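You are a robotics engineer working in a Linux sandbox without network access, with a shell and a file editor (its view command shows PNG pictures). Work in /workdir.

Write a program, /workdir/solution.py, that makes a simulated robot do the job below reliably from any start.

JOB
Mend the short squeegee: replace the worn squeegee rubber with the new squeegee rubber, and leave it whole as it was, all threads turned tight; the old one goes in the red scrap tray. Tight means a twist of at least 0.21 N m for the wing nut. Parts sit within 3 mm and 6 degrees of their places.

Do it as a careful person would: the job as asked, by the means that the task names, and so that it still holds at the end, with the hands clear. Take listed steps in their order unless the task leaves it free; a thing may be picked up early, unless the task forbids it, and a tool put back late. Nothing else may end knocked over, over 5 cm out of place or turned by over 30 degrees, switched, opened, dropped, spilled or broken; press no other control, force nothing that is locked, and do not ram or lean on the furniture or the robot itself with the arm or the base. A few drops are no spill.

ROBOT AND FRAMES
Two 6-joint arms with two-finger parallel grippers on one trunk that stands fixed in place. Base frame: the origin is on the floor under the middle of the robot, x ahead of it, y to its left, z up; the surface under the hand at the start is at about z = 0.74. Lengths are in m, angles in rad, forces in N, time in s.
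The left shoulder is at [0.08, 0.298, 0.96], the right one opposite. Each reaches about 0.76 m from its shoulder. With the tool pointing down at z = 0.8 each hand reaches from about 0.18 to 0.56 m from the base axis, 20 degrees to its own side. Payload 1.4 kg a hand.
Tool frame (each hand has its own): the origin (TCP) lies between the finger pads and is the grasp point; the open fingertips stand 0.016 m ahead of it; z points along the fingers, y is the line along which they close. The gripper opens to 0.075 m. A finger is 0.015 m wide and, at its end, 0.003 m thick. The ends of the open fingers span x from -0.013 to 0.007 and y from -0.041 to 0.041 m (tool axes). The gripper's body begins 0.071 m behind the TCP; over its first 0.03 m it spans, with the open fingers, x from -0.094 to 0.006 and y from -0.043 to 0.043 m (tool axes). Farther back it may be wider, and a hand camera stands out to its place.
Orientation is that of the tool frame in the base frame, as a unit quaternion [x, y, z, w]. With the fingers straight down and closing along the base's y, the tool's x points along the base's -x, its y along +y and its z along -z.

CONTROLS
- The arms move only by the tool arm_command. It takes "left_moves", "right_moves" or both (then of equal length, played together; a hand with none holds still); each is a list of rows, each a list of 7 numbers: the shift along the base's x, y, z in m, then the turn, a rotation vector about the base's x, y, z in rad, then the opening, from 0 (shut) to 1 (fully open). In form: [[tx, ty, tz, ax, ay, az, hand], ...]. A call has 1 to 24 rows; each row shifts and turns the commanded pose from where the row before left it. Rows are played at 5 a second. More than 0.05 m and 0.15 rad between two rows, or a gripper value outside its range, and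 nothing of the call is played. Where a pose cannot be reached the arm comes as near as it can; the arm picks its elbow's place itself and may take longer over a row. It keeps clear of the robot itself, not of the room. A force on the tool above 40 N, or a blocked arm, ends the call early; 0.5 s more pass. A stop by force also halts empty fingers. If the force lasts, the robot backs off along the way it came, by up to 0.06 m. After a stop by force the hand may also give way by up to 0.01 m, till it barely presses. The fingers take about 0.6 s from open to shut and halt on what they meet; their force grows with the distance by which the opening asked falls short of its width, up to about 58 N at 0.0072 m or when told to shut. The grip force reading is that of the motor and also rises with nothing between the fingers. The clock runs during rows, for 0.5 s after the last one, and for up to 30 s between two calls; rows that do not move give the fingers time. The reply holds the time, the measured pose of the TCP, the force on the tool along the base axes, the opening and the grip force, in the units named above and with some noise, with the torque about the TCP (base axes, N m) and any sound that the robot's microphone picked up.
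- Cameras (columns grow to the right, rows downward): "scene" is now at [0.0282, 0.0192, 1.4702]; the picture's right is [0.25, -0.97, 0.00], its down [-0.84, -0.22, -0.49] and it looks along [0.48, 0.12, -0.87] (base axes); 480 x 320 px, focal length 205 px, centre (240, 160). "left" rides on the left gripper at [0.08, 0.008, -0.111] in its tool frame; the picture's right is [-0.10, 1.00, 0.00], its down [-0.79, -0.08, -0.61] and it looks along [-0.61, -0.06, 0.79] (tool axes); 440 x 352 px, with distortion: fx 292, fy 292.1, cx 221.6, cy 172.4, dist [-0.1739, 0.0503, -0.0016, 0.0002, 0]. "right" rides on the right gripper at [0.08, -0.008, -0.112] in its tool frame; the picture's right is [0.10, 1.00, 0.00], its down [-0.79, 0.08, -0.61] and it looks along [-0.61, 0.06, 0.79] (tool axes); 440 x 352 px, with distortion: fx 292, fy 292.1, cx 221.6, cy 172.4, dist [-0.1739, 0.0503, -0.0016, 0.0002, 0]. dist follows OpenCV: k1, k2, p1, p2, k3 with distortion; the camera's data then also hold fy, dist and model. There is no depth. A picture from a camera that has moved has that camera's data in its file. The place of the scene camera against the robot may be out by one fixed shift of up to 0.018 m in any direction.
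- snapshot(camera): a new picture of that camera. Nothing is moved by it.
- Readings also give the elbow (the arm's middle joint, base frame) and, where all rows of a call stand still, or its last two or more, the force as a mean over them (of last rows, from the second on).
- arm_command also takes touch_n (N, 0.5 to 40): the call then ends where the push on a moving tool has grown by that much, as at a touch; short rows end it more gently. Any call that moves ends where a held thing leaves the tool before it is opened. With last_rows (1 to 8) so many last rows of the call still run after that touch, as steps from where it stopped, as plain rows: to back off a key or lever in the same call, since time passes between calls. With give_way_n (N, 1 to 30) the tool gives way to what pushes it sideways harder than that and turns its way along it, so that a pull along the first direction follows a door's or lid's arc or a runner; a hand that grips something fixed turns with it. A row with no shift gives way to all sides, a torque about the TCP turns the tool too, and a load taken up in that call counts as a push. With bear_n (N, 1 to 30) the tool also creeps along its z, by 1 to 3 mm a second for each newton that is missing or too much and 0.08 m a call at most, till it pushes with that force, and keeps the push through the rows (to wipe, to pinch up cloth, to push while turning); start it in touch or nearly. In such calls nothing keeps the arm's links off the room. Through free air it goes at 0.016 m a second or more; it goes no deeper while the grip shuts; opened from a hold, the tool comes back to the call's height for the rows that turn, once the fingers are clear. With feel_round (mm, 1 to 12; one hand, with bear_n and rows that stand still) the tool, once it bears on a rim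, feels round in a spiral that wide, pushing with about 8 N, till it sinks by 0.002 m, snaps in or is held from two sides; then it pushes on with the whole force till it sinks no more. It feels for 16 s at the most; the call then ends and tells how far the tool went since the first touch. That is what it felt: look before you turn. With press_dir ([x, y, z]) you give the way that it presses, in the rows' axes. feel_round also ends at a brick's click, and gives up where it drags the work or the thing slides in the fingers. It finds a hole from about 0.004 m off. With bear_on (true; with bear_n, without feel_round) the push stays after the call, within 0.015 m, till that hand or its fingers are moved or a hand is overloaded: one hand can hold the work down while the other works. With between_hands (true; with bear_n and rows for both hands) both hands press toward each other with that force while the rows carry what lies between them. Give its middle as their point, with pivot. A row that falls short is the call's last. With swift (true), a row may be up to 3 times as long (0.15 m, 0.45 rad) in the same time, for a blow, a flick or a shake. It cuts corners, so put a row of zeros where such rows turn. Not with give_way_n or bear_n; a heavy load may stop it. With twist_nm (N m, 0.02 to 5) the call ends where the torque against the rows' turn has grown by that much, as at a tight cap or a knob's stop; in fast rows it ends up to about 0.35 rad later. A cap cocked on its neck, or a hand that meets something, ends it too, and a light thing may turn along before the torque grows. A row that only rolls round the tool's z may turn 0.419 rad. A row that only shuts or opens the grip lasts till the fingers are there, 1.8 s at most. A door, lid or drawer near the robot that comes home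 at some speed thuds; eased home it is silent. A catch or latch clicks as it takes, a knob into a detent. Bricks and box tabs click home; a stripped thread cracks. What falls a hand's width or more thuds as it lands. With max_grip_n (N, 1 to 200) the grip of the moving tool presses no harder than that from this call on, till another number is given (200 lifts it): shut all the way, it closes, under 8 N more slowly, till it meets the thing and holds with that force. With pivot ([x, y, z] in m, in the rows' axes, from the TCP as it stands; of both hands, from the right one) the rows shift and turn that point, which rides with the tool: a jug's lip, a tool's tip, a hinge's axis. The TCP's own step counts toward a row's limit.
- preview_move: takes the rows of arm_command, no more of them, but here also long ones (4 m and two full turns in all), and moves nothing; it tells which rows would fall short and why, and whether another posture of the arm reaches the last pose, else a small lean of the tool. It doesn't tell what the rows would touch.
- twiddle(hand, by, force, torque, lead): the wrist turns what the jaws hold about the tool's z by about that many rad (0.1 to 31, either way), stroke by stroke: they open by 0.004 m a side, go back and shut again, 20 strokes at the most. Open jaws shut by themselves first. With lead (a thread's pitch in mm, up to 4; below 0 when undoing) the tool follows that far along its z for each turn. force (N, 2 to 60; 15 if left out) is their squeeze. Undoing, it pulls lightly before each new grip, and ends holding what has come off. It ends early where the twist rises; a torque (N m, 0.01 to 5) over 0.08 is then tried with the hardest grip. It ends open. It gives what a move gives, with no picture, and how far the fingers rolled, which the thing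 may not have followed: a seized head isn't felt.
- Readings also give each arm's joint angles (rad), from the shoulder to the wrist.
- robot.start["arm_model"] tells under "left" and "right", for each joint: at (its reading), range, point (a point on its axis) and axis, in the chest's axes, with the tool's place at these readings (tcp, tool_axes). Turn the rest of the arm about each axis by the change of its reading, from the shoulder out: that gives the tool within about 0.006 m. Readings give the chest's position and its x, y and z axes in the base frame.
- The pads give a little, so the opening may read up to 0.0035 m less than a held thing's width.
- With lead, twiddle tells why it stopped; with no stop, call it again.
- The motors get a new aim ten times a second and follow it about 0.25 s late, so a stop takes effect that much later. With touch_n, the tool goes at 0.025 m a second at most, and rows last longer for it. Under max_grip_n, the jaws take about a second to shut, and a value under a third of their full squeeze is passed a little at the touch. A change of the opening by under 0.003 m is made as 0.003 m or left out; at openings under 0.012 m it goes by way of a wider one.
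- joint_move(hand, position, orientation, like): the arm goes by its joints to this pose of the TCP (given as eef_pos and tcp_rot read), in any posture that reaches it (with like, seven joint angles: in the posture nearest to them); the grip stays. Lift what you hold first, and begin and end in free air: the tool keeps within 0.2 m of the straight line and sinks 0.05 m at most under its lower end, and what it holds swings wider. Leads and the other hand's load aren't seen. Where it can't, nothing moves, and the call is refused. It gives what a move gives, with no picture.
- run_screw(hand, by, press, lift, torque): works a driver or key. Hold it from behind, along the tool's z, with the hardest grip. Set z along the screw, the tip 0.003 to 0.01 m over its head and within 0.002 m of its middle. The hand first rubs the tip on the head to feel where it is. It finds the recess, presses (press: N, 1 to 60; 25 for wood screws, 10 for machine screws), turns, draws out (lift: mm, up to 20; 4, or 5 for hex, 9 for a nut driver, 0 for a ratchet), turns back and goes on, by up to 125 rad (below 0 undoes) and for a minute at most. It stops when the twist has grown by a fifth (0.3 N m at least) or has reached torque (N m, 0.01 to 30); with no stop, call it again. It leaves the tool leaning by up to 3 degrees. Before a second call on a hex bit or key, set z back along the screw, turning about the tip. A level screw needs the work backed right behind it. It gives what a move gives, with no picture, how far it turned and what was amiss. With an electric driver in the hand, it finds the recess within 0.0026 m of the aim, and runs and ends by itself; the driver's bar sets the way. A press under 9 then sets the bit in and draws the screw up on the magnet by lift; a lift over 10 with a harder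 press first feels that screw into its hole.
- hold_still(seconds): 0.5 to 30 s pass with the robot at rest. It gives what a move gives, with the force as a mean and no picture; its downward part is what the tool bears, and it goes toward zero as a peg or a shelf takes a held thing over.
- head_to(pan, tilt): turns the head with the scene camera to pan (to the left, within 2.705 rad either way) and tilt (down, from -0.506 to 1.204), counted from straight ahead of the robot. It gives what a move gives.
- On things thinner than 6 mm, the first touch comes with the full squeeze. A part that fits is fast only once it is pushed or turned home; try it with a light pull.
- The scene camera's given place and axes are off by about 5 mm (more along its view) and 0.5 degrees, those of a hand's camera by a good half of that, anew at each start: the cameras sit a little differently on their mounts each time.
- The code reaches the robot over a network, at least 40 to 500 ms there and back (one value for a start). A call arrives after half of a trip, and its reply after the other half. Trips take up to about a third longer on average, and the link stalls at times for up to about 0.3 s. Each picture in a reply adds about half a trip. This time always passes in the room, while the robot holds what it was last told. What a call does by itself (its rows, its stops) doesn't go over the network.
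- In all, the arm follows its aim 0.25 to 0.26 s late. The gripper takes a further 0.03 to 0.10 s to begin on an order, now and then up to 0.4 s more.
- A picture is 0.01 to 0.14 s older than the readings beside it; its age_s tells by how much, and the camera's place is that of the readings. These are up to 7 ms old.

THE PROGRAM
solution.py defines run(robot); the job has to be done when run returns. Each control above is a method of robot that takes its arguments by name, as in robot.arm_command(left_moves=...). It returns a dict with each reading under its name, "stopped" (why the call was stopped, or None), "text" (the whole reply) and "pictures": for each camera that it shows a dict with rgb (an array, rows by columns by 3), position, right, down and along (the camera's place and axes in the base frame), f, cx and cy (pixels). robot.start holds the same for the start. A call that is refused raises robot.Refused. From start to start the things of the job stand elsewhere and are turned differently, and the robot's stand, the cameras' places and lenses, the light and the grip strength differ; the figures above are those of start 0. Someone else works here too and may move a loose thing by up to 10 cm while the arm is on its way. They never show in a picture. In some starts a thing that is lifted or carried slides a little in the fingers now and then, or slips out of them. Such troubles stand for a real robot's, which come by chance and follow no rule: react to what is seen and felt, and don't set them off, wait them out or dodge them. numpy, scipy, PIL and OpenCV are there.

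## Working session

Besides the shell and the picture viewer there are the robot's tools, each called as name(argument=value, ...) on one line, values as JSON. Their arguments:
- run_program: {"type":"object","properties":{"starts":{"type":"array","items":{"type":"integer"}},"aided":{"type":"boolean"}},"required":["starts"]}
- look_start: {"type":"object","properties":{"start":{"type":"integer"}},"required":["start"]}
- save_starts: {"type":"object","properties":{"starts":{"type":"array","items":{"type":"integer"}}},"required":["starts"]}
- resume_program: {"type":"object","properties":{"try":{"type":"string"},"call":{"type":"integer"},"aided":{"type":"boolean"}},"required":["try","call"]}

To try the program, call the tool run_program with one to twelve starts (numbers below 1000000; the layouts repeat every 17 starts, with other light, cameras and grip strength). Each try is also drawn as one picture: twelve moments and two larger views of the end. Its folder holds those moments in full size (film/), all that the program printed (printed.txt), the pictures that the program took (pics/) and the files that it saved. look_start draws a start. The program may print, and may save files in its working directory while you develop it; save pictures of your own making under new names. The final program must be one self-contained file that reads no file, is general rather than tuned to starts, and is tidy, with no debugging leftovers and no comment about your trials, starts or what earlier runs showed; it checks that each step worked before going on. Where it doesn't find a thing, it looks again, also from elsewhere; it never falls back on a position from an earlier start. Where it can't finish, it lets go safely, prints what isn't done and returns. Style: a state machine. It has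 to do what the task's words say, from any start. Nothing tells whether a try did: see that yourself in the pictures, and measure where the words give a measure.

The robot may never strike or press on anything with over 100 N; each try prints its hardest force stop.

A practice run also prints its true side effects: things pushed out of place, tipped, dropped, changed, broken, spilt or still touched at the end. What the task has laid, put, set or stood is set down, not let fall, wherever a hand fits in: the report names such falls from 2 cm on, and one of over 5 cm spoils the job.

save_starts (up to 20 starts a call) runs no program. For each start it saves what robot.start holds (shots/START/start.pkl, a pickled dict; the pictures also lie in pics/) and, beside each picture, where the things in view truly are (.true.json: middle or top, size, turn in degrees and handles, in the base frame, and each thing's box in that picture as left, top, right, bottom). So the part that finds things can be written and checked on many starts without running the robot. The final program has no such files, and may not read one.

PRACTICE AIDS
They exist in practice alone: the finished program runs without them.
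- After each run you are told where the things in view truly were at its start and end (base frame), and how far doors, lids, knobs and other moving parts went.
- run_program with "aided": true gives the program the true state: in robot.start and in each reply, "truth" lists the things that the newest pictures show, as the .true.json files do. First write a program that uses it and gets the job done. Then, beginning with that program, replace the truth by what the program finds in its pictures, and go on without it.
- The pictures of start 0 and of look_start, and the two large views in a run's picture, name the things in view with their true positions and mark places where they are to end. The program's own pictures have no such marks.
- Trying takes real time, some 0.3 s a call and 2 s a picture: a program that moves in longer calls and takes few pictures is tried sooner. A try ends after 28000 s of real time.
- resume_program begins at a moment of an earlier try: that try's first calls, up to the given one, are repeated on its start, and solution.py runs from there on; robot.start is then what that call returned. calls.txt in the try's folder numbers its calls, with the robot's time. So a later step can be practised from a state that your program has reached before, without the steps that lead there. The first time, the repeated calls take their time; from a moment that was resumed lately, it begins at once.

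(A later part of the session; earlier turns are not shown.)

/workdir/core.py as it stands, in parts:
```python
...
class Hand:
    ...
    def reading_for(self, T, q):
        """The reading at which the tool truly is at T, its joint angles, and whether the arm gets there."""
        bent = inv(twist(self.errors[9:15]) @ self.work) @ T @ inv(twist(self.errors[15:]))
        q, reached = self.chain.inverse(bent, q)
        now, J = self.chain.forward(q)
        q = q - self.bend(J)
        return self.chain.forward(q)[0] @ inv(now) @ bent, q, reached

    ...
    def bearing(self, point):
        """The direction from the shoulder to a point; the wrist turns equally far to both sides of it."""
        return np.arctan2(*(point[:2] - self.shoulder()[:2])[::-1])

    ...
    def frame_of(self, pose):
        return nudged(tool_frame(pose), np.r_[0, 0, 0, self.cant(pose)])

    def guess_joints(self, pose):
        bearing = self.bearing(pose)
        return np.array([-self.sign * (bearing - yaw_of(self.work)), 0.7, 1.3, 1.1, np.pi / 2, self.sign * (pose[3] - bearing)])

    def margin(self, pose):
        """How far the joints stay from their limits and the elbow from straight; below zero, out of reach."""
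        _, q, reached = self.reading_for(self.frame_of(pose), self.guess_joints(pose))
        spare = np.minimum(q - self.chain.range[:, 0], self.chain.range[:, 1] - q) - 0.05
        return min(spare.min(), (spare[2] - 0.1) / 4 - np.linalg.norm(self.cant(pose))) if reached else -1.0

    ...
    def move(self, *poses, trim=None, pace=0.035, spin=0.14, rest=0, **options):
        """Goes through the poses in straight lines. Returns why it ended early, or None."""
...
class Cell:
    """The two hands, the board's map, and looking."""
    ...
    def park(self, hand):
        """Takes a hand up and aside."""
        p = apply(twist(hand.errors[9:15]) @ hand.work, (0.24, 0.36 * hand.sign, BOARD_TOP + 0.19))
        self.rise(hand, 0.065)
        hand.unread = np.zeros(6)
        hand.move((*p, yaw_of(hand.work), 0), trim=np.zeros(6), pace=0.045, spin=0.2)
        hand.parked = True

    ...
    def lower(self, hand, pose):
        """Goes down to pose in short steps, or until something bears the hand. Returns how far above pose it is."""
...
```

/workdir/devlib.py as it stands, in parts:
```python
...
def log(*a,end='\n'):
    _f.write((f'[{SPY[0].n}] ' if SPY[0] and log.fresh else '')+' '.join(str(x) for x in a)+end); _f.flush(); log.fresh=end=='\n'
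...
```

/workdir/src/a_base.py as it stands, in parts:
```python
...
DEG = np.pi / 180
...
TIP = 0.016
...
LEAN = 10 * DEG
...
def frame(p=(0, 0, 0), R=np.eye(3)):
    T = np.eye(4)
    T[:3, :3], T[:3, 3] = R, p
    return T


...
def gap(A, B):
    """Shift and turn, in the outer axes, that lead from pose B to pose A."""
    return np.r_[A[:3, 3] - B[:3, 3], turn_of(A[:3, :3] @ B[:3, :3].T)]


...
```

run_program(starts=[37,38,39,40,41,42,44,45,46,47,48,60], aided=false)

```text
start 37: the program ran to its end; ended at 1788 s after 919 calls; force stops 0; side effects: none; picture: runs/039_start37/film.png
truly, at the start (base frame, m): new squeegee rubber middle [0.469, 0.245, 0.761], turned -90.0 degrees; clamp bar middle [0.455, 0.01, 0.768], turned -90.0 degrees; wing nut middle [0.455, 0.055, 0.781], turned -90.0 degrees; wing nut middle [0.455, -0.035, 0.781], turned -90.0 degrees; worn squeegee rubber middle [0.443, 0.01, 0.759], turned -90.0 degrees; red scrap tray top [0.475, -0.23, 0.753], turned -90.0 degrees; red scrap tray middle [0.475, -0.23, 0.761], turned -90.0 degrees; squeegee work board middle [0.425, 0.01, 0.748], turned -90.0 degrees; squeegee holder middle [0.479, 0.01, 0.767], turned -90.0 degrees
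truly, at the end (base frame, m): new squeegee rubber middle [0.444, 0.011, 0.759], turned -91.0 degrees; clamp bar middle [0.455, 0.011, 0.768], turned -91.0 degrees; wing nut middle [0.456, 0.056, 0.781], turned 71.0 degrees; wing nut middle [0.455, -0.034, 0.781], turned 115.0 degrees; worn squeegee rubber middle [0.474, -0.234, 0.757], turned -89.0 degrees; red scrap tray top [0.475, -0.23, 0.753], turned -90.0 degrees; red scrap tray middle [0.475, -0.23, 0.761], turned -90.0 degrees; printed yellow t-shirt middle [0.491, 0.62, 0.775], its own corners (two of the hem, then the upper outer ends) [[0.571, 0.616, 0.742], [0.496, 0.598, 0.741], [0.474, 0.719, 0.741], [0.552, 0.547, 0.743]], the middle of its top edge [0.399, 0.673, 0.742], 17% lying open
step: find the squeegee and the parts
step: unscrew the wing nuts
step: take the wing nuts off
step: unscrew the wing nuts
step: take the wing nuts off
step: take the clamp bar off
failed: the fingers did not get round the clamp bar
step: take the clamp bar off
step: put the worn rubber in the scrap tray
step: fit the new rubber
step: put the clamp bar back
step: put the wing nuts back
step: tighten the wing nuts
the wing nut holds a twist of 0.43 N m
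step: put the wing nuts back
step: tighten the wing nuts
the wing nut holds a twist of 1.45 N m
step: check the mended squeegee
done: the new rubber is clamped, both wing nuts are tight, and the worn rubber is in the scrap tray

start 38: the program ran to its end; ended at 967 s after 558 calls; force stops 0; side effects: none; picture: runs/039_start38/film.png
truly, at the start (base frame, m): new squeegee rubber middle [0.369, 0.295, 0.761], turned -90.0 degrees; clamp bar middle [0.355, 0.06, 0.768], turned -90.0 degrees; wing nut middle [0.355, 0.105, 0.781], turned -90.0 degrees; wing nut middle [0.355, 0.015, 0.781], turned -90.0 degrees; worn squeegee rubber middle [0.343, 0.06, 0.759], turned -90.0 degrees; red scrap tray top [0.375, -0.18, 0.753], turned -90.0 degrees; squeegee holder middle [0.379, 0.06, 0.767], turned -90.0 degrees; squeegee work board middle [0.325, 0.06, 0.748], turned -90.0 degrees; red scrap tray middle [0.375, -0.18, 0.761], turned -90.0 degrees; squeegee leaflet middle [0.652, 0.143, 0.873], turned -83.0 degrees
truly, at the end (base frame, m): new squeegee rubber middle [0.344, 0.061, 0.759], turned -90.0 degrees; clamp bar middle [0.355, 0.061, 0.768], turned -90.0 degrees; wing nut middle [0.214, 0.056, 0.758], turned 72.0 degrees; wing nut middle [0.226, -0.001, 0.758], turned 62.0 degrees; worn squeegee rubber middle [0.375, -0.184, 0.757], turned -89.0 degrees; red scrap tray top [0.375, -0.18, 0.753], turned -90.0 degrees; red scrap tray middle [0.375, -0.18, 0.761], turned -90.0 degrees; squeegee work board middle [0.325, 0.06, 0.748], turned -90.0 degrees; squeegee holder middle [0.379, 0.061, 0.767], turned -90.0 degrees; printed yellow t-shirt middle [0.391, 0.67, 0.775], its own corners (two of the hem, then the upper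 outer ends) [[0.472, 0.665, 0.742], [0.396, 0.647, 0.741], [0.375, 0.768, 0.741], [0.452, 0.597, 0.743]], the middle of its top edge [0.299, 0.723, 0.742], 17% lying open
step: find the squeegee and the parts
step: unscrew the wing nuts
step: take the wing nuts off
step: unscrew the wing nuts
step: take the wing nuts off
step: take the clamp bar off
failed: the clamp bar slipped out of the fingers
step: take the clamp bar off
step: put the worn rubber in the scrap tray
step: fit the new rubber
step: put the clamp bar back
step: put the wing nuts back
failed: the left arm was stopped: out of reach
step: put the wing nuts back
failed: the left arm was stopped: out of reach
step: put the wing nuts back
failed: the left arm was stopped: out of reach
step: put the wing nuts back
failed: the left arm was stopped: out of reach
step: put the wing nuts back
failed: the left arm was stopped: out of reach
step: put the wing nuts back
failed: the left arm was stopped: out of reach
step: put the wing nuts back
failed: the left arm was stopped: out of reach
step: put the wing nuts back
failed: the left arm was stopped: out of reach
not done: put the wing nuts back; tighten the wing nuts; check the mended squeegee

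start 39: the program ran to its end; ended at 1372 s after 869 calls; force stops 0; side effects: none; picture: runs/039_start39/film.png
truly, at the start (base frame, m): new squeegee rubber middle [0.469, 0.145, 0.761], turned -90.0 degrees; clamp bar middle [0.455, -0.09, 0.768], turned -90.0 degrees; wing nut middle [0.455, -0.045, 0.781], turned -90.0 degrees; wing nut middle [0.455, -0.135, 0.781], turned -90.0 degrees; worn squeegee rubber middle [0.443, -0.09, 0.759], turned -90.0 degrees; red scrap tray top [0.475, -0.33, 0.753], turned -90.0 degrees; squeegee work board middle [0.425, -0.09, 0.748], turned -90.0 degrees; red scrap tray middle [0.475, -0.33, 0.761], turned -90.0 degrees; squeegee holder middle [0.479, -0.09, 0.767], turned -90.0 degrees; squeegee leaflet middle [0.74, -0.081, 0.873], turned -90.0 degrees
truly, at the end (base frame, m): new squeegee rubber middle [0.444, -0.088, 0.759], turned -91.0 degrees; clamp bar middle [0.455, -0.088, 0.768], turned -91.0 degrees; wing nut middle [0.455, -0.044, 0.781], turned 22.0 degrees; wing nut middle [0.455, -0.134, 0.781], turned 3.0 degrees; worn squeegee rubber middle [0.474, -0.334, 0.757], turned -89.0 degrees; red scrap tray top [0.475, -0.33, 0.753], turned -90.0 degrees; red scrap tray middle [0.475, -0.33, 0.761], turned -90.0 degrees; printed yellow t-shirt middle [0.491, 0.52, 0.775], its own corners (two of the hem, then the upper outer ends) [[0.572, 0.515, 0.742], [0.496, 0.497, 0.741], [0.475, 0.618, 0.741], [0.552, 0.447, 0.743]], the middle of its top edge [0.399, 0.573, 0.742], 17% lying open; squeegee work board middle [0.425, -0.09, 0.748], turned -90.0 degrees; squeegee holder middle [0.479, -0.089, 0.767], turned -90.0 degrees
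step: find the squeegee and the parts
step: unscrew the wing nuts
step: take the wing nuts off
step: unscrew the wing nuts
step: take the wing nuts off
step: take the clamp bar off
step: put the worn rubber in the scrap tray
step: fit the new rubber
step: put the clamp bar back
failed: the clamp bar slipped out of the fingers
step: put the clamp bar back
step: put the wing nuts back
step: tighten the wing nuts
the wing nut holds a twist of 0.48 N m
step: put the wing nuts back
step: tighten the wing nuts
the wing nut holds a twist of 0.45 N m
step: check the mended squeegee
done: the new rubber is clamped, both wing nuts are tight, and the worn rubber is in the scrap tray

start 40: the program ran to its end; ended at 1496 s after 985 calls; force stops 0; side effects: none; picture: runs/039_start40/film.png
truly, at the start (base frame, m): new squeegee rubber middle [0.469, 0.295, 0.761], turned -90.0 degrees; clamp bar middle [0.455, 0.06, 0.768], turned -90.0 degrees; wing nut middle [0.455, 0.105, 0.781], turned -90.0 degrees; wing nut middle [0.455, 0.015, 0.781], turned -90.0 degrees; worn squeegee rubber middle [0.443, 0.06, 0.759], turned -90.0 degrees; red scrap tray top [0.475, -0.18, 0.753], turned -90.0 degrees; red scrap tray middle [0.475, -0.18, 0.761], turned -90.0 degrees; squeegee work board middle [0.425, 0.06, 0.748], turned -90.0 degrees; squeegee holder middle [0.479, 0.06, 0.767], turned -90.0 degrees
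truly, at the end (base frame, m): new squeegee rubber middle [0.444, 0.061, 0.759], turned -90.0 degrees; clamp bar middle [0.455, 0.06, 0.768], turned -91.0 degrees; wing nut middle [0.456, 0.106, 0.781], turned 130.0 degrees; wing nut middle [0.455, 0.016, 0.781], turned 61.0 degrees; worn squeegee rubber middle [0.474, -0.183, 0.757], turned -89.0 degrees; red scrap tray top [0.476, -0.18, 0.753], turned -90.0 degrees; red scrap tray middle [0.476, -0.18, 0.761], turned -90.0 degrees; squeegee work board middle [0.425, 0.06, 0.748], turned -90.0 degrees; squeegee holder middle [0.479, 0.06, 0.767], turned -90.0 degrees; printed yellow t-shirt middle [0.491, 0.67, 0.775], its own corners (two of the hem, then the upper outer ends) [[0.571, 0.666, 0.742], [0.496, 0.648, 0.741], [0.474, 0.769, 0.741], [0.552, 0.597, 0.743]], the middle of its top edge [0.399, 0.723, 0.742], 17% lying open
step: find the squeegee and the parts
step: unscrew the wing nuts
step: take the wing nuts off
step: unscrew the wing nuts
step: take the wing nuts off
step: take the clamp bar off
step: put the worn rubber in the scrap tray
step: fit the new rubber
step: put the clamp bar back
step: put the wing nuts back
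step: tighten the wing nuts
the wing nut holds a twist of 0.45 N m
failed: the left arm was stopped: out of reach
step: tighten the wing nuts
the wing nut holds a twist of 0.74 N m
step: put the wing nuts back
step: tighten the wing nuts
the wing nut holds a twist of 0.51 N m
failed: the left arm was stopped: out of reach
step: tighten the wing nuts
the wing nut holds a twist of 0.65 N m
step: check the mended squeegee
done: the new rubber is clamped, both wing nuts are tight, and the worn rubber is in the scrap tray

start 41: the program ran to its end; ended at 1705 s after 864 calls; force stops 0; side effects: none; picture: runs/039_start41/film.png
truly, at the start (base frame, m): new squeegee rubber middle [0.469, 0.245, 0.761], turned -90.0 degrees; clamp bar middle [0.455, 0.01, 0.768], turned -90.0 degrees; wing nut middle [0.455, 0.055, 0.781], turned -90.0 degrees; wing nut middle [0.455, -0.035, 0.781], turned -90.0 degrees; worn squeegee rubber middle [0.443, 0.01, 0.759], turned -90.0 degrees; red scrap tray top [0.475, -0.23, 0.753], turned -90.0 degrees; squeegee work board middle [0.425, 0.01, 0.748], turned -90.0 degrees; squeegee holder middle [0.479, 0.01, 0.767], turned -90.0 degrees; red scrap tray middle [0.475, -0.23, 0.761], turned -90.0 degrees; squeegee leaflet middle [0.706, -0.03, 0.873], turned -86.0 degrees
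truly, at the end (base frame, m): new squeegee rubber middle [0.445, 0.01, 0.759], turned -90.0 degrees; clamp bar middle [0.456, 0.01, 0.768], turned -90.0 degrees; wing nut middle [0.456, 0.055, 0.781], turned 135.0 degrees; wing nut middle [0.455, -0.035, 0.781], turned -60.0 degrees; worn squeegee rubber middle [0.475, -0.234, 0.757], turned -89.0 degrees; red scrap tray top [0.475, -0.23, 0.753], turned -90.0 degrees; red scrap tray middle [0.475, -0.23, 0.761], turned -90.0 degrees; printed yellow t-shirt middle [0.491, 0.62, 0.775], its own corners (two of the hem, then the upper outer ends) [[0.571, 0.616, 0.742], [0.496, 0.598, 0.741], [0.474, 0.719, 0.741], [0.552, 0.547, 0.743]], the middle of its top edge [0.399, 0.673, 0.742], 17% lying open; squeegee work board middle [0.425, 0.01, 0.748], turned -90.0 degrees
step: find the squeegee and the parts
step: unscrew the wing nuts
step: take the wing nuts off
step: unscrew the wing nuts
step: take the wing nuts off
step: take the clamp bar off
step: put the worn rubber in the scrap tray
step: fit the new rubber
step: put the clamp bar back
step: put the wing nuts back
step: tighten the wing nuts
the wing nut holds a twist of 0.44 N m
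step: put the wing nuts back
step: tighten the wing nuts
the wing nut holds a twist of 0.44 N m
step: check the mended squeegee
done: the new rubber is clamped, both wing nuts are tight, and the worn rubber is in the scrap tray

start 42: the program ran to its end; ended at 932 s after 653 calls; force stops 0; side effects: none; picture: runs/039_start42/film.png
truly, at the start (base frame, m): new squeegee rubber middle [0.369, 0.295, 0.761], turned -90.0 degrees; clamp bar middle [0.355, 0.06, 0.768], turned -90.0 degrees; wing nut middle [0.355, 0.105, 0.781], turned -90.0 degrees; wing nut middle [0.355, 0.015, 0.781], turned -90.0 degrees; worn squeegee rubber middle [0.343, 0.06, 0.759], turned -90.0 degrees; red scrap tray top [0.375, -0.18, 0.753], turned -90.0 degrees; squeegee holder middle [0.379, 0.06, 0.767], turned -90.0 degrees; squeegee work board middle [0.325, 0.06, 0.748], turned -90.0 degrees; red scrap tray middle [0.375, -0.18, 0.761], turned -90.0 degrees; squeegee leaflet middle [0.649, 0.106, 0.873], turned -97.0 degrees
truly, at the end (base frame, m): new squeegee rubber middle [0.344, 0.06, 0.759], turned -89.0 degrees; clamp bar middle [0.356, 0.06, 0.768], turned -90.0 degrees; wing nut middle [0.226, 0.0, 0.758], turned 57.0 degrees; worn squeegee rubber middle [0.374, -0.182, 0.757], turned -89.0 degrees; red scrap tray top [0.375, -0.18, 0.753], turned -90.0 degrees; red scrap tray middle [0.375, -0.18, 0.761], turned -90.0 degrees; squeegee work board middle [0.325, 0.06, 0.748], turned -90.0 degrees; squeegee holder middle [0.38, 0.06, 0.767], turned -90.0 degrees; printed yellow t-shirt middle [0.391, 0.67, 0.775], its own corners (two of the hem, then the upper outer ends) [[0.471, 0.666, 0.742], [0.396, 0.647, 0.741], [0.374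, 0.768, 0.741], [0.452, 0.597, 0.743]], the middle of its top edge [0.299, 0.723, 0.742], 17% lying open
step: find the squeegee and the parts
step: unscrew the wing nuts
step: take the wing nuts off
step: unscrew the wing nuts
step: take the wing nuts off
failed: the right arm was stopped: out of reach
step: take the wing nuts off
failed: the right arm was stopped: out of reach
step: take the wing nuts off
failed: the right arm was stopped: out of reach
step: take the wing nuts off
failed: the right arm was stopped: out of reach
step: take the wing nuts off
step: take the clamp bar off
step: put the worn rubber in the scrap tray
step: fit the new rubber
step: put the clamp bar back
failed: the clamp bar slipped out of the fingers
step: put the clamp bar back
step: put the wing nuts back
failed: the left arm was stopped: out of reach
step: put the wing nuts back
failed: the left arm was stopped: out of reach
step: put the wing nuts back
failed: the left arm was stopped: out of reach
step: put the wing nuts back
failed: the left arm was stopped: out of reach
step: put the wing nuts back
failed: the left arm was stopped: out of reach
step: put the wing nuts back
failed: the left arm was stopped: out of reach
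step: put the wing nuts back
failed: the left arm was stopped: out of reach
step: put the wing nuts back
failed: the left arm was stopped: out of reach
not done: put the wing nuts back; tighten the wing nuts; check the mended squeegee

start 44: the program ran to its end; ended at 1601 s after 837 calls; force stops 0; side effects: none; picture: runs/039_start44/film.png
truly, at the start (base frame, m): new squeegee rubber middle [0.469, 0.245, 0.761], turned -90.0 degrees; clamp bar middle [0.455, 0.01, 0.768], turned -90.0 degrees; wing nut middle [0.455, 0.055, 0.781], turned -90.0 degrees; wing nut middle [0.455, -0.035, 0.781], turned -90.0 degrees; worn squeegee rubber middle [0.443, 0.01, 0.759], turned -90.0 degrees; red scrap tray top [0.475, -0.23, 0.753], turned -90.0 degrees; red scrap tray middle [0.475, -0.23, 0.761], turned -90.0 degrees; squeegee work board middle [0.425, 0.01, 0.748], turned -90.0 degrees; squeegee holder middle [0.479, 0.01, 0.767], turned -90.0 degrees
truly, at the end (base frame, m): new squeegee rubber middle [0.445, 0.011, 0.759], turned -90.0 degrees; clamp bar middle [0.456, 0.011, 0.768], turned -90.0 degrees; wing nut middle [0.456, 0.056, 0.781], turned -164.0 degrees; wing nut middle [0.455, -0.034, 0.781], turned -57.0 degrees; worn squeegee rubber middle [0.474, -0.231, 0.757], turned -89.0 degrees; red scrap tray top [0.476, -0.23, 0.753], turned -90.0 degrees; red scrap tray middle [0.476, -0.23, 0.761], turned -90.0 degrees; printed yellow t-shirt middle [0.491, 0.62, 0.775], its own corners (two of the hem, then the upper outer ends) [[0.571, 0.616, 0.742], [0.496, 0.598, 0.741], [0.474, 0.719, 0.741], [0.552, 0.547, 0.743]], the middle of its top edge [0.399, 0.673, 0.742], 17% lying open; squeegee work board middle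 [0.425, 0.01, 0.748], turned -90.0 degrees
step: find the squeegee and the parts
step: unscrew the wing nuts
step: take the wing nuts off
step: unscrew the wing nuts
step: take the wing nuts off
step: take the clamp bar off
step: put the worn rubber in the scrap tray
step: fit the new rubber
step: put the clamp bar back
step: put the wing nuts back
step: tighten the wing nuts
the wing nut holds a twist of 0.46 N m
step: put the wing nuts back
step: tighten the wing nuts
the wing nut holds a twist of 0.47 N m
step: check the mended squeegee
done: the new rubber is clamped, both wing nuts are tight, and the worn rubber is in the scrap tray

start 45: the program ran to its end; ended at 1415 s after 839 calls; force stops 0; side effects: none; picture: runs/039_start45/film.png
truly, at the start (base frame, m): new squeegee rubber middle [0.469, 0.145, 0.761], turned -90.0 degrees; clamp bar middle [0.455, -0.09, 0.768], turned -90.0 degrees; wing nut middle [0.455, -0.045, 0.781], turned -90.0 degrees; wing nut middle [0.455, -0.135, 0.781], turned -90.0 degrees; worn squeegee rubber middle [0.443, -0.09, 0.759], turned -90.0 degrees; red scrap tray top [0.475, -0.33, 0.753], turned -90.0 degrees; squeegee work board middle [0.425, -0.09, 0.748], turned -90.0 degrees; squeegee holder middle [0.479, -0.09, 0.767], turned -90.0 degrees; red scrap tray middle [0.475, -0.33, 0.761], turned -90.0 degrees; squeegee leaflet middle [0.694, -0.089, 0.873], turned -89.0 degrees
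truly, at the end (base frame, m): new squeegee rubber middle [0.444, -0.089, 0.759], turned -90.0 degrees; clamp bar middle [0.456, -0.088, 0.768], turned -90.0 degrees; wing nut middle [0.455, -0.044, 0.781], turned 22.0 degrees; wing nut middle [0.455, -0.134, 0.781], turned -164.0 degrees; worn squeegee rubber middle [0.474, -0.332, 0.757], turned -89.0 degrees; red scrap tray top [0.475, -0.33, 0.753], turned -90.0 degrees; red scrap tray middle [0.475, -0.33, 0.761], turned -90.0 degrees; printed yellow t-shirt middle [0.491, 0.52, 0.775], its own corners (two of the hem, then the upper outer ends) [[0.572, 0.515, 0.742], [0.496, 0.497, 0.741], [0.475, 0.618, 0.741], [0.552, 0.447, 0.743]], the middle of its top edge [0.399, 0.573, 0.742], 17% lying open; squeegee work board middle [0.425, -0.09, 0.748], turned -90.0 degrees; squeegee holder middle [0.479, -0.089, 0.767], turned -90.0 degrees
step: find the squeegee and the parts
step: unscrew the wing nuts
step: take the wing nuts off
step: unscrew the wing nuts
step: take the wing nuts off
step: take the clamp bar off
step: put the worn rubber in the scrap tray
step: fit the new rubber
step: put the clamp bar back
step: put the wing nuts back
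step: tighten the wing nuts
the wing nut holds a twist of 0.45 N m
step: put the wing nuts back
step: tighten the wing nuts
the wing nut holds a twist of 0.43 N m
step: check the mended squeegee
done: the new rubber is clamped, both wing nuts are tight, and the worn rubber is in the scrap tray

start 46: the program ran to its end; ended at 1336 s after 837 calls; force stops 0; side effects: none; picture: runs/039_start46/film.png
truly, at the start (base frame, m): new squeegee rubber middle [0.469, 0.245, 0.761], turned -90.0 degrees; clamp bar middle [0.455, 0.01, 0.768], turned -90.0 degrees; wing nut middle [0.455, 0.055, 0.781], turned -90.0 degrees; wing nut middle [0.455, -0.035, 0.781], turned -90.0 degrees; worn squeegee rubber middle [0.443, 0.01, 0.759], turned -90.0 degrees; red scrap tray top [0.475, -0.23, 0.753], turned -90.0 degrees; squeegee work board middle [0.425, 0.01, 0.748], turned -90.0 degrees; squeegee holder middle [0.479, 0.01, 0.767], turned -90.0 degrees; red scrap tray middle [0.475, -0.23, 0.761], turned -90.0 degrees
truly, at the end (base frame, m): new squeegee rubber middle [0.443, 0.011, 0.759], turned -90.0 degrees; clamp bar middle [0.455, 0.011, 0.768], turned -91.0 degrees; wing nut middle [0.456, 0.056, 0.781], turned 129.0 degrees; wing nut middle [0.455, -0.034, 0.781], turned -65.0 degrees; worn squeegee rubber middle [0.474, -0.233, 0.757], turned -89.0 degrees; red scrap tray top [0.475, -0.23, 0.753], turned -90.0 degrees; red scrap tray middle [0.475, -0.23, 0.761], turned -90.0 degrees; printed yellow t-shirt middle [0.491, 0.62, 0.775], its own corners (two of the hem, then the upper outer ends) [[0.572, 0.615, 0.742], [0.496, 0.597, 0.741], [0.475, 0.718, 0.741], [0.552, 0.547, 0.743]], the middle of its top edge [0.399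, 0.673, 0.742], 17% lying open; squeegee work board middle [0.425, 0.01, 0.748], turned -90.0 degrees
step: find the squeegee and the parts
step: unscrew the wing nuts
step: take the wing nuts off
step: unscrew the wing nuts
step: take the wing nuts off
step: take the clamp bar off
step: put the worn rubber in the scrap tray
step: fit the new rubber
step: put the clamp bar back
step: put the wing nuts back
step: tighten the wing nuts
the wing nut holds a twist of 0.45 N m
step: put the wing nuts back
step: tighten the wing nuts
the wing nut holds a twist of 0.43 N m
step: check the mended squeegee
done: the new rubber is clamped, both wing nuts are tight, and the worn rubber is in the scrap tray

start 47: the program ran to its end; ended at 1428 s after 841 calls; force stops 0; side effects: none; picture: runs/039_start47/film.png
truly, at the start (base frame, m): new squeegee rubber middle [0.469, 0.245, 0.761], turned -90.0 degrees; clamp bar middle [0.455, 0.01, 0.768], turned -90.0 degrees; wing nut middle [0.455, 0.055, 0.781], turned -90.0 degrees; wing nut middle [0.455, -0.035, 0.781], turned -90.0 degrees; worn squeegee rubber middle [0.443, 0.01, 0.759], turned -90.0 degrees; red scrap tray top [0.475, -0.23, 0.753], turned -90.0 degrees; squeegee work board middle [0.425, 0.01, 0.748], turned -90.0 degrees; red scrap tray middle [0.475, -0.23, 0.761], turned -90.0 degrees; squeegee holder middle [0.479, 0.01, 0.767], turned -90.0 degrees
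truly, at the end (base frame, m): new squeegee rubber middle [0.444, 0.011, 0.759], turned -90.0 degrees; clamp bar middle [0.455, 0.011, 0.768], turned -90.0 degrees; wing nut middle [0.456, 0.056, 0.781], turned -165.0 degrees; wing nut middle [0.455, -0.034, 0.781], turned 107.0 degrees; worn squeegee rubber middle [0.475, -0.228, 0.757], turned -89.0 degrees; red scrap tray top [0.476, -0.23, 0.753], turned -90.0 degrees; red scrap tray middle [0.476, -0.23, 0.761], turned -90.0 degrees; printed yellow t-shirt middle [0.491, 0.62, 0.775], its own corners (two of the hem, then the upper outer ends) [[0.571, 0.616, 0.742], [0.496, 0.598, 0.741], [0.474, 0.719, 0.741], [0.552, 0.547, 0.743]], the middle of its top edge [0.399, 0.673, 0.742], 17% lying open
step: find the squeegee and the parts
step: unscrew the wing nuts
step: take the wing nuts off
step: unscrew the wing nuts
step: take the wing nuts off
step: take the clamp bar off
step: put the worn rubber in the scrap tray
step: fit the new rubber
step: put the clamp bar back
step: put the wing nuts back
step: tighten the wing nuts
the wing nut holds a twist of 0.46 N m
step: put the wing nuts back
step: tighten the wing nuts
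the wing nut holds a twist of 0.43 N m
step: check the mended squeegee
done: the new rubber is clamped, both wing nuts are tight, and the worn rubber is in the scrap tray

start 48: the program ran to its end; ended at 1441 s after 871 calls; force stops 0; side effects: none; picture: runs/039_start48/film.png
truly, at the start (base frame, m): new squeegee rubber middle [0.469, 0.195, 0.761], turned -90.0 degrees; clamp bar middle [0.455, -0.04, 0.768], turned -90.0 degrees; wing nut middle [0.455, 0.005, 0.781], turned -90.0 degrees; wing nut middle [0.455, -0.085, 0.781], turned -90.0 degrees; worn squeegee rubber middle [0.444, -0.04, 0.759], turned -90.0 degrees; red scrap tray top [0.475, -0.28, 0.753], turned -90.0 degrees; squeegee work board middle [0.425, -0.04, 0.748], turned -90.0 degrees; squeegee holder middle [0.479, -0.04, 0.767], turned -90.0 degrees; red scrap tray middle [0.475, -0.28, 0.761], turned -90.0 degrees
truly, at the end (base frame, m): new squeegee rubber middle [0.444, -0.039, 0.759], turned -91.0 degrees; clamp bar middle [0.456, -0.039, 0.768], turned -90.0 degrees; wing nut middle [0.455, 0.006, 0.781], turned 29.0 degrees; wing nut middle [0.455, -0.084, 0.781], turned 21.0 degrees; worn squeegee rubber middle [0.475, -0.281, 0.757], turned -89.0 degrees; red scrap tray top [0.476, -0.279, 0.753], turned -90.0 degrees; red scrap tray middle [0.476, -0.279, 0.761], turned -90.0 degrees; printed yellow t-shirt middle [0.491, 0.57, 0.775], its own corners (two of the hem, then the upper outer ends) [[0.571, 0.566, 0.742], [0.496, 0.548, 0.741], [0.474, 0.669, 0.741], [0.552, 0.497, 0.743]], the middle of its top edge [0.399, 0.623, 0.742], 17% lying open; squeegee work board middle [0.425, -0.039, 0.748], turned -90.0 degrees; squeegee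 holder middle [0.479, -0.039, 0.767], turned -90.0 degrees
step: find the squeegee and the parts
step: unscrew the wing nuts
step: take the wing nuts off
step: unscrew the wing nuts
step: take the wing nuts off
step: take the clamp bar off
step: put the worn rubber in the scrap tray
step: fit the new rubber
failed: the new rubber slipped out of the fingers
step: fit the new rubber
step: put the clamp bar back
step: put the wing nuts back
step: tighten the wing nuts
the wing nut holds a twist of 0.43 N m
step: put the wing nuts back
step: tighten the wing nuts
the wing nut holds a twist of 0.45 N m
step: check the mended squeegee
done: the new rubber is clamped, both wing nuts are tight, and the worn rubber is in the scrap tray

start 60: the program ran to its end; ended at 1454 s after 945 calls; force stops 0; side effects: none; picture: runs/039_start60/film.png
truly, at the start (base frame, m): new squeegee rubber middle [0.519, 0.295, 0.761], turned -90.0 degrees; clamp bar middle [0.505, 0.06, 0.768], turned -90.0 degrees; wing nut middle [0.505, 0.105, 0.781], turned -90.0 degrees; wing nut middle [0.505, 0.015, 0.781], turned -90.0 degrees; worn squeegee rubber middle [0.493, 0.06, 0.759], turned -90.0 degrees; red scrap tray top [0.525, -0.18, 0.753], turned -90.0 degrees; squeegee work board middle [0.475, 0.06, 0.748], turned -90.0 degrees; squeegee holder middle [0.529, 0.06, 0.767], turned -90.0 degrees; red scrap tray middle [0.525, -0.18, 0.761], turned -90.0 degrees; squeegee leaflet middle [0.742, 0.109, 0.873], turned -94.0 degrees
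truly, at the end (base frame, m): new squeegee rubber middle [0.494, 0.061, 0.759], turned -91.0 degrees; clamp bar middle [0.505, 0.061, 0.768], turned -90.0 degrees; wing nut middle [0.505, 0.106, 0.781], turned -49.0 degrees; wing nut middle [0.505, 0.016, 0.781], turned 8.0 degrees; worn squeegee rubber middle [0.525, -0.183, 0.757], turned -89.0 degrees; red scrap tray top [0.525, -0.18, 0.753], turned -90.0 degrees; red scrap tray middle [0.525, -0.18, 0.761], turned -90.0 degrees; squeegee work board middle [0.475, 0.06, 0.748], turned -90.0 degrees
step: find the squeegee and the parts
step: unscrew the wing nuts
step: take the wing nuts off
step: unscrew the wing nuts
step: take the wing nuts off
step: take the clamp bar off
step: put the worn rubber in the scrap tray
step: fit the new rubber
step: put the clamp bar back
step: put the wing nuts back
step: tighten the wing nuts
the wing nut holds a twist of 0.48 N m
step: put the wing nuts back
step: tighten the wing nuts
the wing nut holds a twist of 0.45 N m
step: check the mended squeegee
done: the new rubber is clamped, both wing nuts are tight, and the worn rubber is in the scrap tray
```

```bash
cd /workdir; head -c 1500 runs/039_start38/calls.txt; echo; grep -n "reach" runs/039_start38/calls.txt | head -5 | cut -c1-600; ls runs/039_start38
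```

```text
1 0.2 s snapshot
2 2.3 s arm_command
3 2.6 s snapshot
4 5.0 s arm_command
5 5.2 s snapshot
6 8.4 s arm_command
7 8.7 s snapshot
8 11.4 s arm_command
9 11.7 s snapshot
10 15.5 s arm_command
11 15.8 s snapshot
12 18.0 s arm_command
13 18.3 s snapshot
14 20.6 s arm_command
15 20.9 s snapshot
16 24.1 s arm_command
17 25.4 s hold_still
18 25.6 s snapshot
19 28.4 s arm_command
20 30.4 s arm_command
21 30.7 s snapshot
22 34.2 s arm_command
23 34.5 s snapshot
24 37.7 s arm_command
25 38.0 s snapshot
26 40.7 s arm_command
27 41.0 s snapshot
28 44.8 s arm_command
29 45.1 s snapshot
30 47.5 s arm_command
31 47.7 s snapshot
32 50.1 s arm_command
33 50.4 s snapshot
34 54.8 s arm_command
35 55.1 s snapshot
36 71.9 s arm_command
37 73.7 s arm_command
38 74.0 s snapshot
39 77.3 s arm_command
40 79.3 s arm_command
41 81.3 s arm_command
42 81.6 s snapshot
43 84.0 s arm_command
44 85.6 s arm_command
45 85.9 s snapshot
46 87.8 s arm_command
47 89.0 s arm_command
48 90.0 s arm_command
49 91.8 s arm_command
50 92.8 s arm_command
51 94.0 s arm_command
52 98.0 s arm_command
53 99.4 s arm_command
54 100.4 s arm_command
55 103.5 s arm_command
56 104.5 s arm_command
57 106.1 s arm_command
58 110.3 s arm_command
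59 111.7 s arm_command
60 112.9 s arm_command
61 113.9 s arm_command
62 116.9 s arm_command
63 117.9 s arm_command
64 119.1 s arm_command
65 123.3 s arm_command
66 126.1 s arm_command
67 127.1 s arm_command
68 130.1 s arm_command
69 131.3 s arm_command
70 132.5 s arm_command
71 136.9 s arm_comma
calls.txt
film
film.png
pics
printed.txt
solution.py
```

View /workdir/runs/039_start38/film.png

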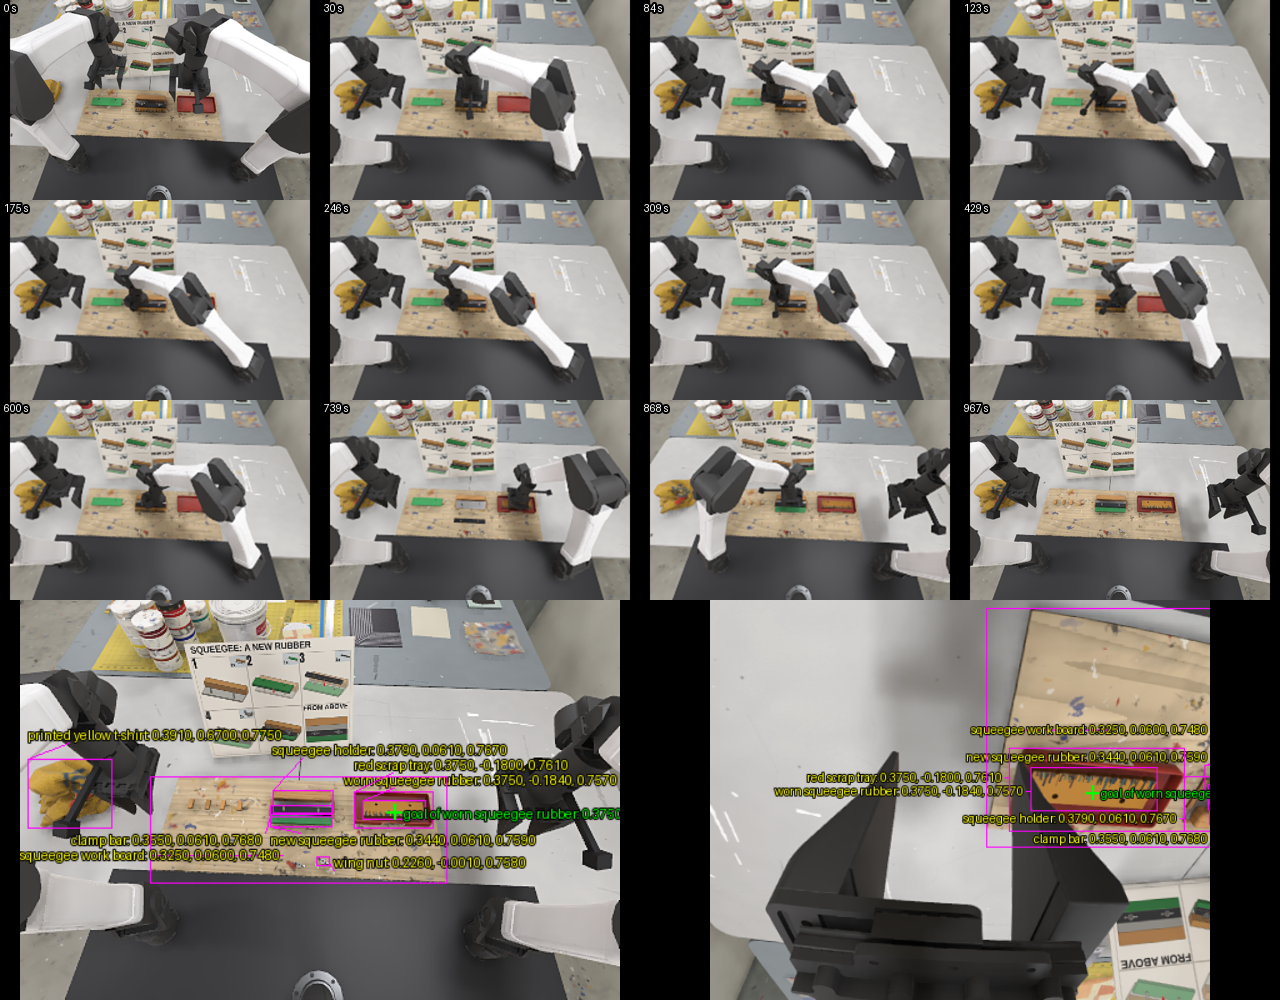

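```bash
cd /workdir && cp solution.py my/sol_v1.py && grep -B1 hold_still runs/039_start38/calls.txt | grep arm_ | tr '\n' ';'; echo; grep -B1 hold_still runs/039_start40/calls.txt | grep arm_ | tr '\n' ';'; echo;  grep -B1 hold_still runs/039_start42/calls.txt | grep arm_ | tr '\n' ';'; cat > solution.py <<'EOF'
import sys; sys.path.insert(0,'/workdir')
from devlib import *
def run(robot):
    cell=Cell(robot); L,R=cell.hands
    cell.park(R)
    h=L
    h.move((0.30,0.12,0.09,h.bearing(np.array([0.3,0.12])),LEAN),rest=1)
    first=True
    for x,y in ((0.226,0.0),(0.226,0.06),(0.226,0.12),(0.2,0.06),(0.25,0.0),(0.275,0.0),(0.275,0.12)):
        for z in (0.003,0.04,0.065):
            out=[]
            for a in (-90,-60,-30,0,30,60,90):
                pose=np.array([x,y,z,h.bearing(np.array([x,y]))+a*DEG,LEAN])
                back=frame((0,0,-TIP))
                T=h.reading_for(h.frame_of(pose),h.guess_joints(pose))[0]@back
                d=gap(T,h.aim@back)
                r=robot.preview_move(left_moves=[np.r_[d/4,0.4].tolist()]*4)
                if first: log(r); first=False
                bad='short' in r['text'] and 'no row' not in r['text'].lower()
                out.append('%d:%.2f%s'%(a,h.margin(pose),'*' if bad else ''))
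                if bad and a in(-90,90,0): log('     ',x,y,z,a,r['text'][:330].replace('\n',' '))
            log(x,y,z,' '.join(out))
EOF
```

```text
16 24.1 s arm_command;338 642.2 s arm_command;513 894.6 s arm_command;519 904.0 s arm_command;526 914.6 s arm_command;532 924.2 s arm_command;538 933.8 s arm_command;544 943.5 s arm_command;550 953.2 s arm_command;556 962.8 s arm_command;
723 1105.3 s arm_command;947 1447.9 s arm_command;
16 19.3 s arm_command;314 534.2 s arm_command;328 551.0 s arm_command;343 568.9 s arm_command;357 585.9 s arm_command;511 769.2 s arm_command;572 835.7 s arm_command;583 848.5 s arm_command;594 861.3 s arm_command;605 874.2 s arm_command;616 887.4 s arm_command;627 900.6 s arm_command;638 913.5 s arm_command;649 926.6 s arm_command;
```

run_program(starts=[38], aided=true)

```text
start 38: the program ran to its end; ended at 48 s after 149 calls; force stops 0; side effects: none; picture: runs/040_start38/film.png
truly, at the start (base frame, m): new squeegee rubber middle [0.369, 0.295, 0.761], turned -90.0 degrees; clamp bar middle [0.355, 0.06, 0.768], turned -90.0 degrees; wing nut middle [0.355, 0.105, 0.781], turned -90.0 degrees; wing nut middle [0.355, 0.015, 0.781], turned -90.0 degrees; worn squeegee rubber middle [0.343, 0.06, 0.759], turned -90.0 degrees; red scrap tray top [0.375, -0.18, 0.753], turned -90.0 degrees; squeegee holder middle [0.379, 0.06, 0.767], turned -90.0 degrees; squeegee work board middle [0.325, 0.06, 0.748], turned -90.0 degrees; red scrap tray middle [0.375, -0.18, 0.761], turned -90.0 degrees; squeegee leaflet middle [0.652, 0.143, 0.873], turned -83.0 degrees
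truly, at the end (base frame, m): new squeegee rubber middle [0.369, 0.295, 0.761], turned -90.0 degrees; clamp bar middle [0.355, 0.06, 0.768], turned -90.0 degrees; wing nut middle [0.355, 0.105, 0.781], turned -90.0 degrees; wing nut middle [0.355, 0.015, 0.781], turned -90.0 degrees; worn squeegee rubber middle [0.343, 0.06, 0.759], turned -90.0 degrees; red scrap tray top [0.375, -0.18, 0.753], turned -90.0 degrees; squeegee work board middle [0.325, 0.06, 0.748], turned -90.0 degrees; squeegee holder middle [0.379, 0.06, 0.767], turned -90.0 degrees; red scrap tray middle [0.375, -0.18, 0.761], turned -90.0 degrees; squeegee leaflet middle [0.652, 0.143, 0.873], turned -83.0 degrees
```

```bash
cd /workdir && cut -c1-420 runs/040_start38/dev.txt | head -50
```

```text
{'stopped': None, 'text': "left hand would fall short: row 3, 4 (row 3: the arm would meet the robot's body; short by 0.01 m and 0.122 rad; no clear posture reaches the last pose from here; it does with the tool turned by [-0.262, 0.454, 0.0] rad about the base axes)", 'left hand would fall short': "row 3, 4 (row 3: the arm would meet the robot's body; short by 0.01 m and 0.122 rad; no clear posture reaches the last 
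      0.226 0.0 0.003 -90 left hand would fall short: row 3, 4 (row 3: the arm would meet the robot's body; short by 0.01 m and 0.122 rad; no clear posture reaches the last pose from here; it does with the tool turned by [-0.262, 0.454, 0.0] rad about the base axes)
      0.226 0.0 0.003 0 left hand would fall short: row 4 (row 4: the arm would meet the robot's body; short by 0.007 m and 0.017 rad; no clear posture reaches the last pose from here; it does with the tool turned by [-0.122, 0.227, -0.052] rad about the base axes)
      0.226 0.0 0.003 90 left hand would fall short: row 4 (row 4: the arm would meet the robot's body; short by 0.007 m and 0.052 rad; no clear posture reaches the last pose from here; it does with the tool turned by [-0.244, 0.07, -0.035] rad about the base axes)
0.226 0.0 0.003 -90:0.22* -60:0.22* -30:0.22* 0:0.22* 30:0.22* 60:0.22* 90:0.22*
      0.226 0.0 0.04 -90 left hand would fall short: row 4 (row 4: the arm would meet the robot's body; short by 0.018 m and 0.244 rad; no clear posture reaches the last pose from here; it does with the tool turned by [0.227, 0.122, -0.052] rad about the base axes)
      0.226 0.0 0.04 0 left hand would fall short: row 4 (row 4: the arm would meet the robot's body; short by 0.005 m and 0.017 rad; no clear posture reaches the last pose from here; it does with the tool turned by [-0.122, 0.227, -0.052] rad about the base axes)
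0.226 0.0 0.04 -90:0.23* -60:0.23* -30:0.23 0:0.23* 30:0.23 60:0.23 90:0.23
0.226 0.0 0.065 -90:0.24 -60:0.24 -30:0.24 0:0.24 30:0.24 60:0.24 90:0.24
      0.226 0.06 0.003 -90 left hand would fall short: row 3, 4 (row 3: the arm would meet the robot's body; short by 0.007 m and 0.105 rad; no clear posture reaches the last pose from here; it does with the tool turned by [-0.297, 0.436, 0.0] rad about the base axes)
      0.226 0.06 0.003 90 left hand would fall short: row 4 (row 4: the arm would meet the robot's body; short by 0.005 m and 0.052 rad; no clear posture reaches the last pose from here; it does with the tool turned by [-0.262, 0.052, -0.035] rad about the base axes)
0.226 0.06 0.003 -90:0.16* -60:0.16* -30:0.16* 0:0.16 30:0.16* 60:0.16* 90:0.16*
      0.226 0.06 0.04 -90 left hand would fall short: row 4 (row 4: the arm would meet the robot's body; short by 0.014 m and 0.262 rad; no clear posture reaches the last pose from here; it does with the tool turned by [0.209, 0.14, -0.052] rad about the base axes)
0.226 0.06 0.04 -90:0.17* -60:0.17* -30:0.17* 0:0.17 30:0.17 60:0.17 90:0.17
0.226 0.06 0.065 -90:0.18 -60:0.18 -30:0.18 0:0.18 30:0.18 60:0.18 90:0.18
      0.226 0.12 0.003 -90 left hand would fall short: row 3, 4 (row 3: the arm would meet the robot's body; short by 0.004 m and 0.052 rad; no clear posture reaches the last pose from here; it does with the tool turned by [-0.349, 0.384, 0.0] rad about the base axes)
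      0.226 0.12 0.003 0 left hand would fall short: row 4 (row 4: the arm would meet the robot's body; short by 0.006 m and 0.017 rad; no clear posture reaches the last pose from here; it does with the tool turned by [-0.175, 0.192, -0.052] rad about the base axes)
      0.226 0.12 0.003 90 left hand would fall short: row 4 (row 4: the arm would meet the robot's body; short by 0.005 m and 0.052 rad; no clear posture reaches the last pose from here; it does with the tool turned by [-0.262, 0.017, -0.035] rad about the base axes)
0.226 0.12 0.003 -90:0.11* -60:0.11* -30:0.11* 0:0.11* 30:0.11* 60:0.11* 90:0.11*
      0.226 0.12 0.04 -90 left hand would fall short: row 4 (row 4: the arm would meet the robot's body; short by 0.012 m and 0.227 rad; no clear posture reaches the last pose from here; it does with the tool turned by [0.192, 0.175, -0.052] rad about the base axes)
0.226 0.12 0.04 -90:0.12* -60:0.12* -30:0.12* 0:0.12 30:0.12 60:0.12 90:0.12
0.226 0.12 0.065 -90:0.14 -60:0.13 -30:0.13 0:0.13 30:0.13 60:0.13 90:0.14
      0.2 0.06 0.003 -90 left hand would fall short: row 3, 4 (row 3: the arm would meet the robot's body; short by 0.019 m and 0.262 rad; no clear posture reaches the last pose from here)
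      0.2 0.06 0.003 0 left hand would fall short: row 3, 4 (row 3: the arm would meet the robot's body; short by 0.005 m and 0.017 rad; no clear posture reaches the last pose from here)
      0.2 0.06 0.003 90 left hand would fall short: row 4 (row 4: the arm would meet the robot's body; short by 0.012 m and 0.105 rad; no clear posture reaches the last pose from here; it does with the tool turned by [-0.14, 0.227, 0.0] rad about the base axes)
0.2 0.06 0.003 -90:0.15* -60:0.15* -30:0.15* 0:0.15* 30:0.15* 60:0.15* 90:0.15*
      0.2 0.06 0.04 -90 left hand would fall short: row 3, 4 (row 3: the arm would meet the robot's body; short by 0.005 m and 0.087 rad; no clear posture reaches the last pose from here; it does with the tool turned by [0.122, 0.506, -0.07] rad about the base axes)
      0.2 0.06 0.04 0 left hand would fall short: row 4 (row 4: the arm would meet the robot's body; short by 0.029 m and 0.087 rad; no clear posture reaches the last pose from here)
      0.2 0.06 0.04 90 left hand would fall short: row 4 (row 4: the arm would meet the robot's body; short by 0.008 m and 0.087 rad; no clear posture reaches the last pose from here; it does with the tool turned by [-0.14, 0.227, 0.0] rad about the base axes)
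0.2 0.06 0.04 -90:0.16* -60:0.16* -30:0.16* 0:0.16* 30:0.16* 60:0.16 90:0.16*
      0.2 0.06 0.065 -90 left hand would fall short: row 4 (row 4: the arm would meet the robot's body; short by 0.021 m and 0.367 rad; no clear posture reaches the last pose from here; it does with the tool turned by [0.454, 0.262, -0.087] rad about the base axes)
      0.2 0.06 0.065 0 left hand would fall short: row 4 (row 4: the arm would meet the robot's body; short by 0.017 m and 0.052 rad; no clear posture reaches the last pose from here)
0.2 0.06 0.065 -90:0.17* -60:0.17* -30:0.17* 0:0.17* 30:0.17* 60:0.17 90:0.17
      0.25 0.0 0.003 -90 left hand would fall short: row 4 (row 4: the arm would meet the robot's body; short by 0.031 m and 0.401 rad; no clear posture reaches the last pose from here; it does with the tool turned by [-0.14, 0.227, 0.0] rad about the base axes)
      0.25 0.0 0.003 90 left hand would fall short: row 4 (row 4: the arm would meet the robot's body; short by 0.007 m and 0.052 rad; no clear posture reaches the last pose from here; it does with the tool turned by [-0.244, 0.052, -0.035] rad about the base axes)
0.25 0.0 0.003 -90:0.24* -60:0.24* -30:0.24 0:0.24 30:0.24* 60:0.24* 90:0.24*
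0.25 0.0 0.04 -90:0.25 -60:0.25 -30:0.25 0:0.25 30:0.25 60:0.25 90:0.25
0.25 0.0 0.065 -90:0.26 -60:0.26 -30:0.26 0:0.26 30:0.26 60:0.26 90:0.26
0.275 0.0 0.003 -90:0.26 -60:0.26 -30:0.26 0:0.26 30:0.26 60:0.26 90:0.26
0.275 0.0 0.04 -90:0.27 -60:0.27 -30:0.27 0:0.26 30:0.26 60:0.27 90:0.27
0.275 0.0 0.065 -90:0.28 -60:0.28 -30:0.27 0:0.27 30:0.27 60:0.28 90:0.28
0.275 0.12 0.003 -90:0.15 -60:0.15 -30:0.15 0:0.15 30:0.15 60:0.15 90:0.15
0.275 0.12 0.04 -90:0.16 -60:0.16 -30:0.16 0:0.16 30:0.16 60:0.16 90:0.16
0.275 0.12 0.065 -90:0.17 -60:0.17 -30:0.17 0:0.17 30:0.17 60:0.17 90:0.17
```

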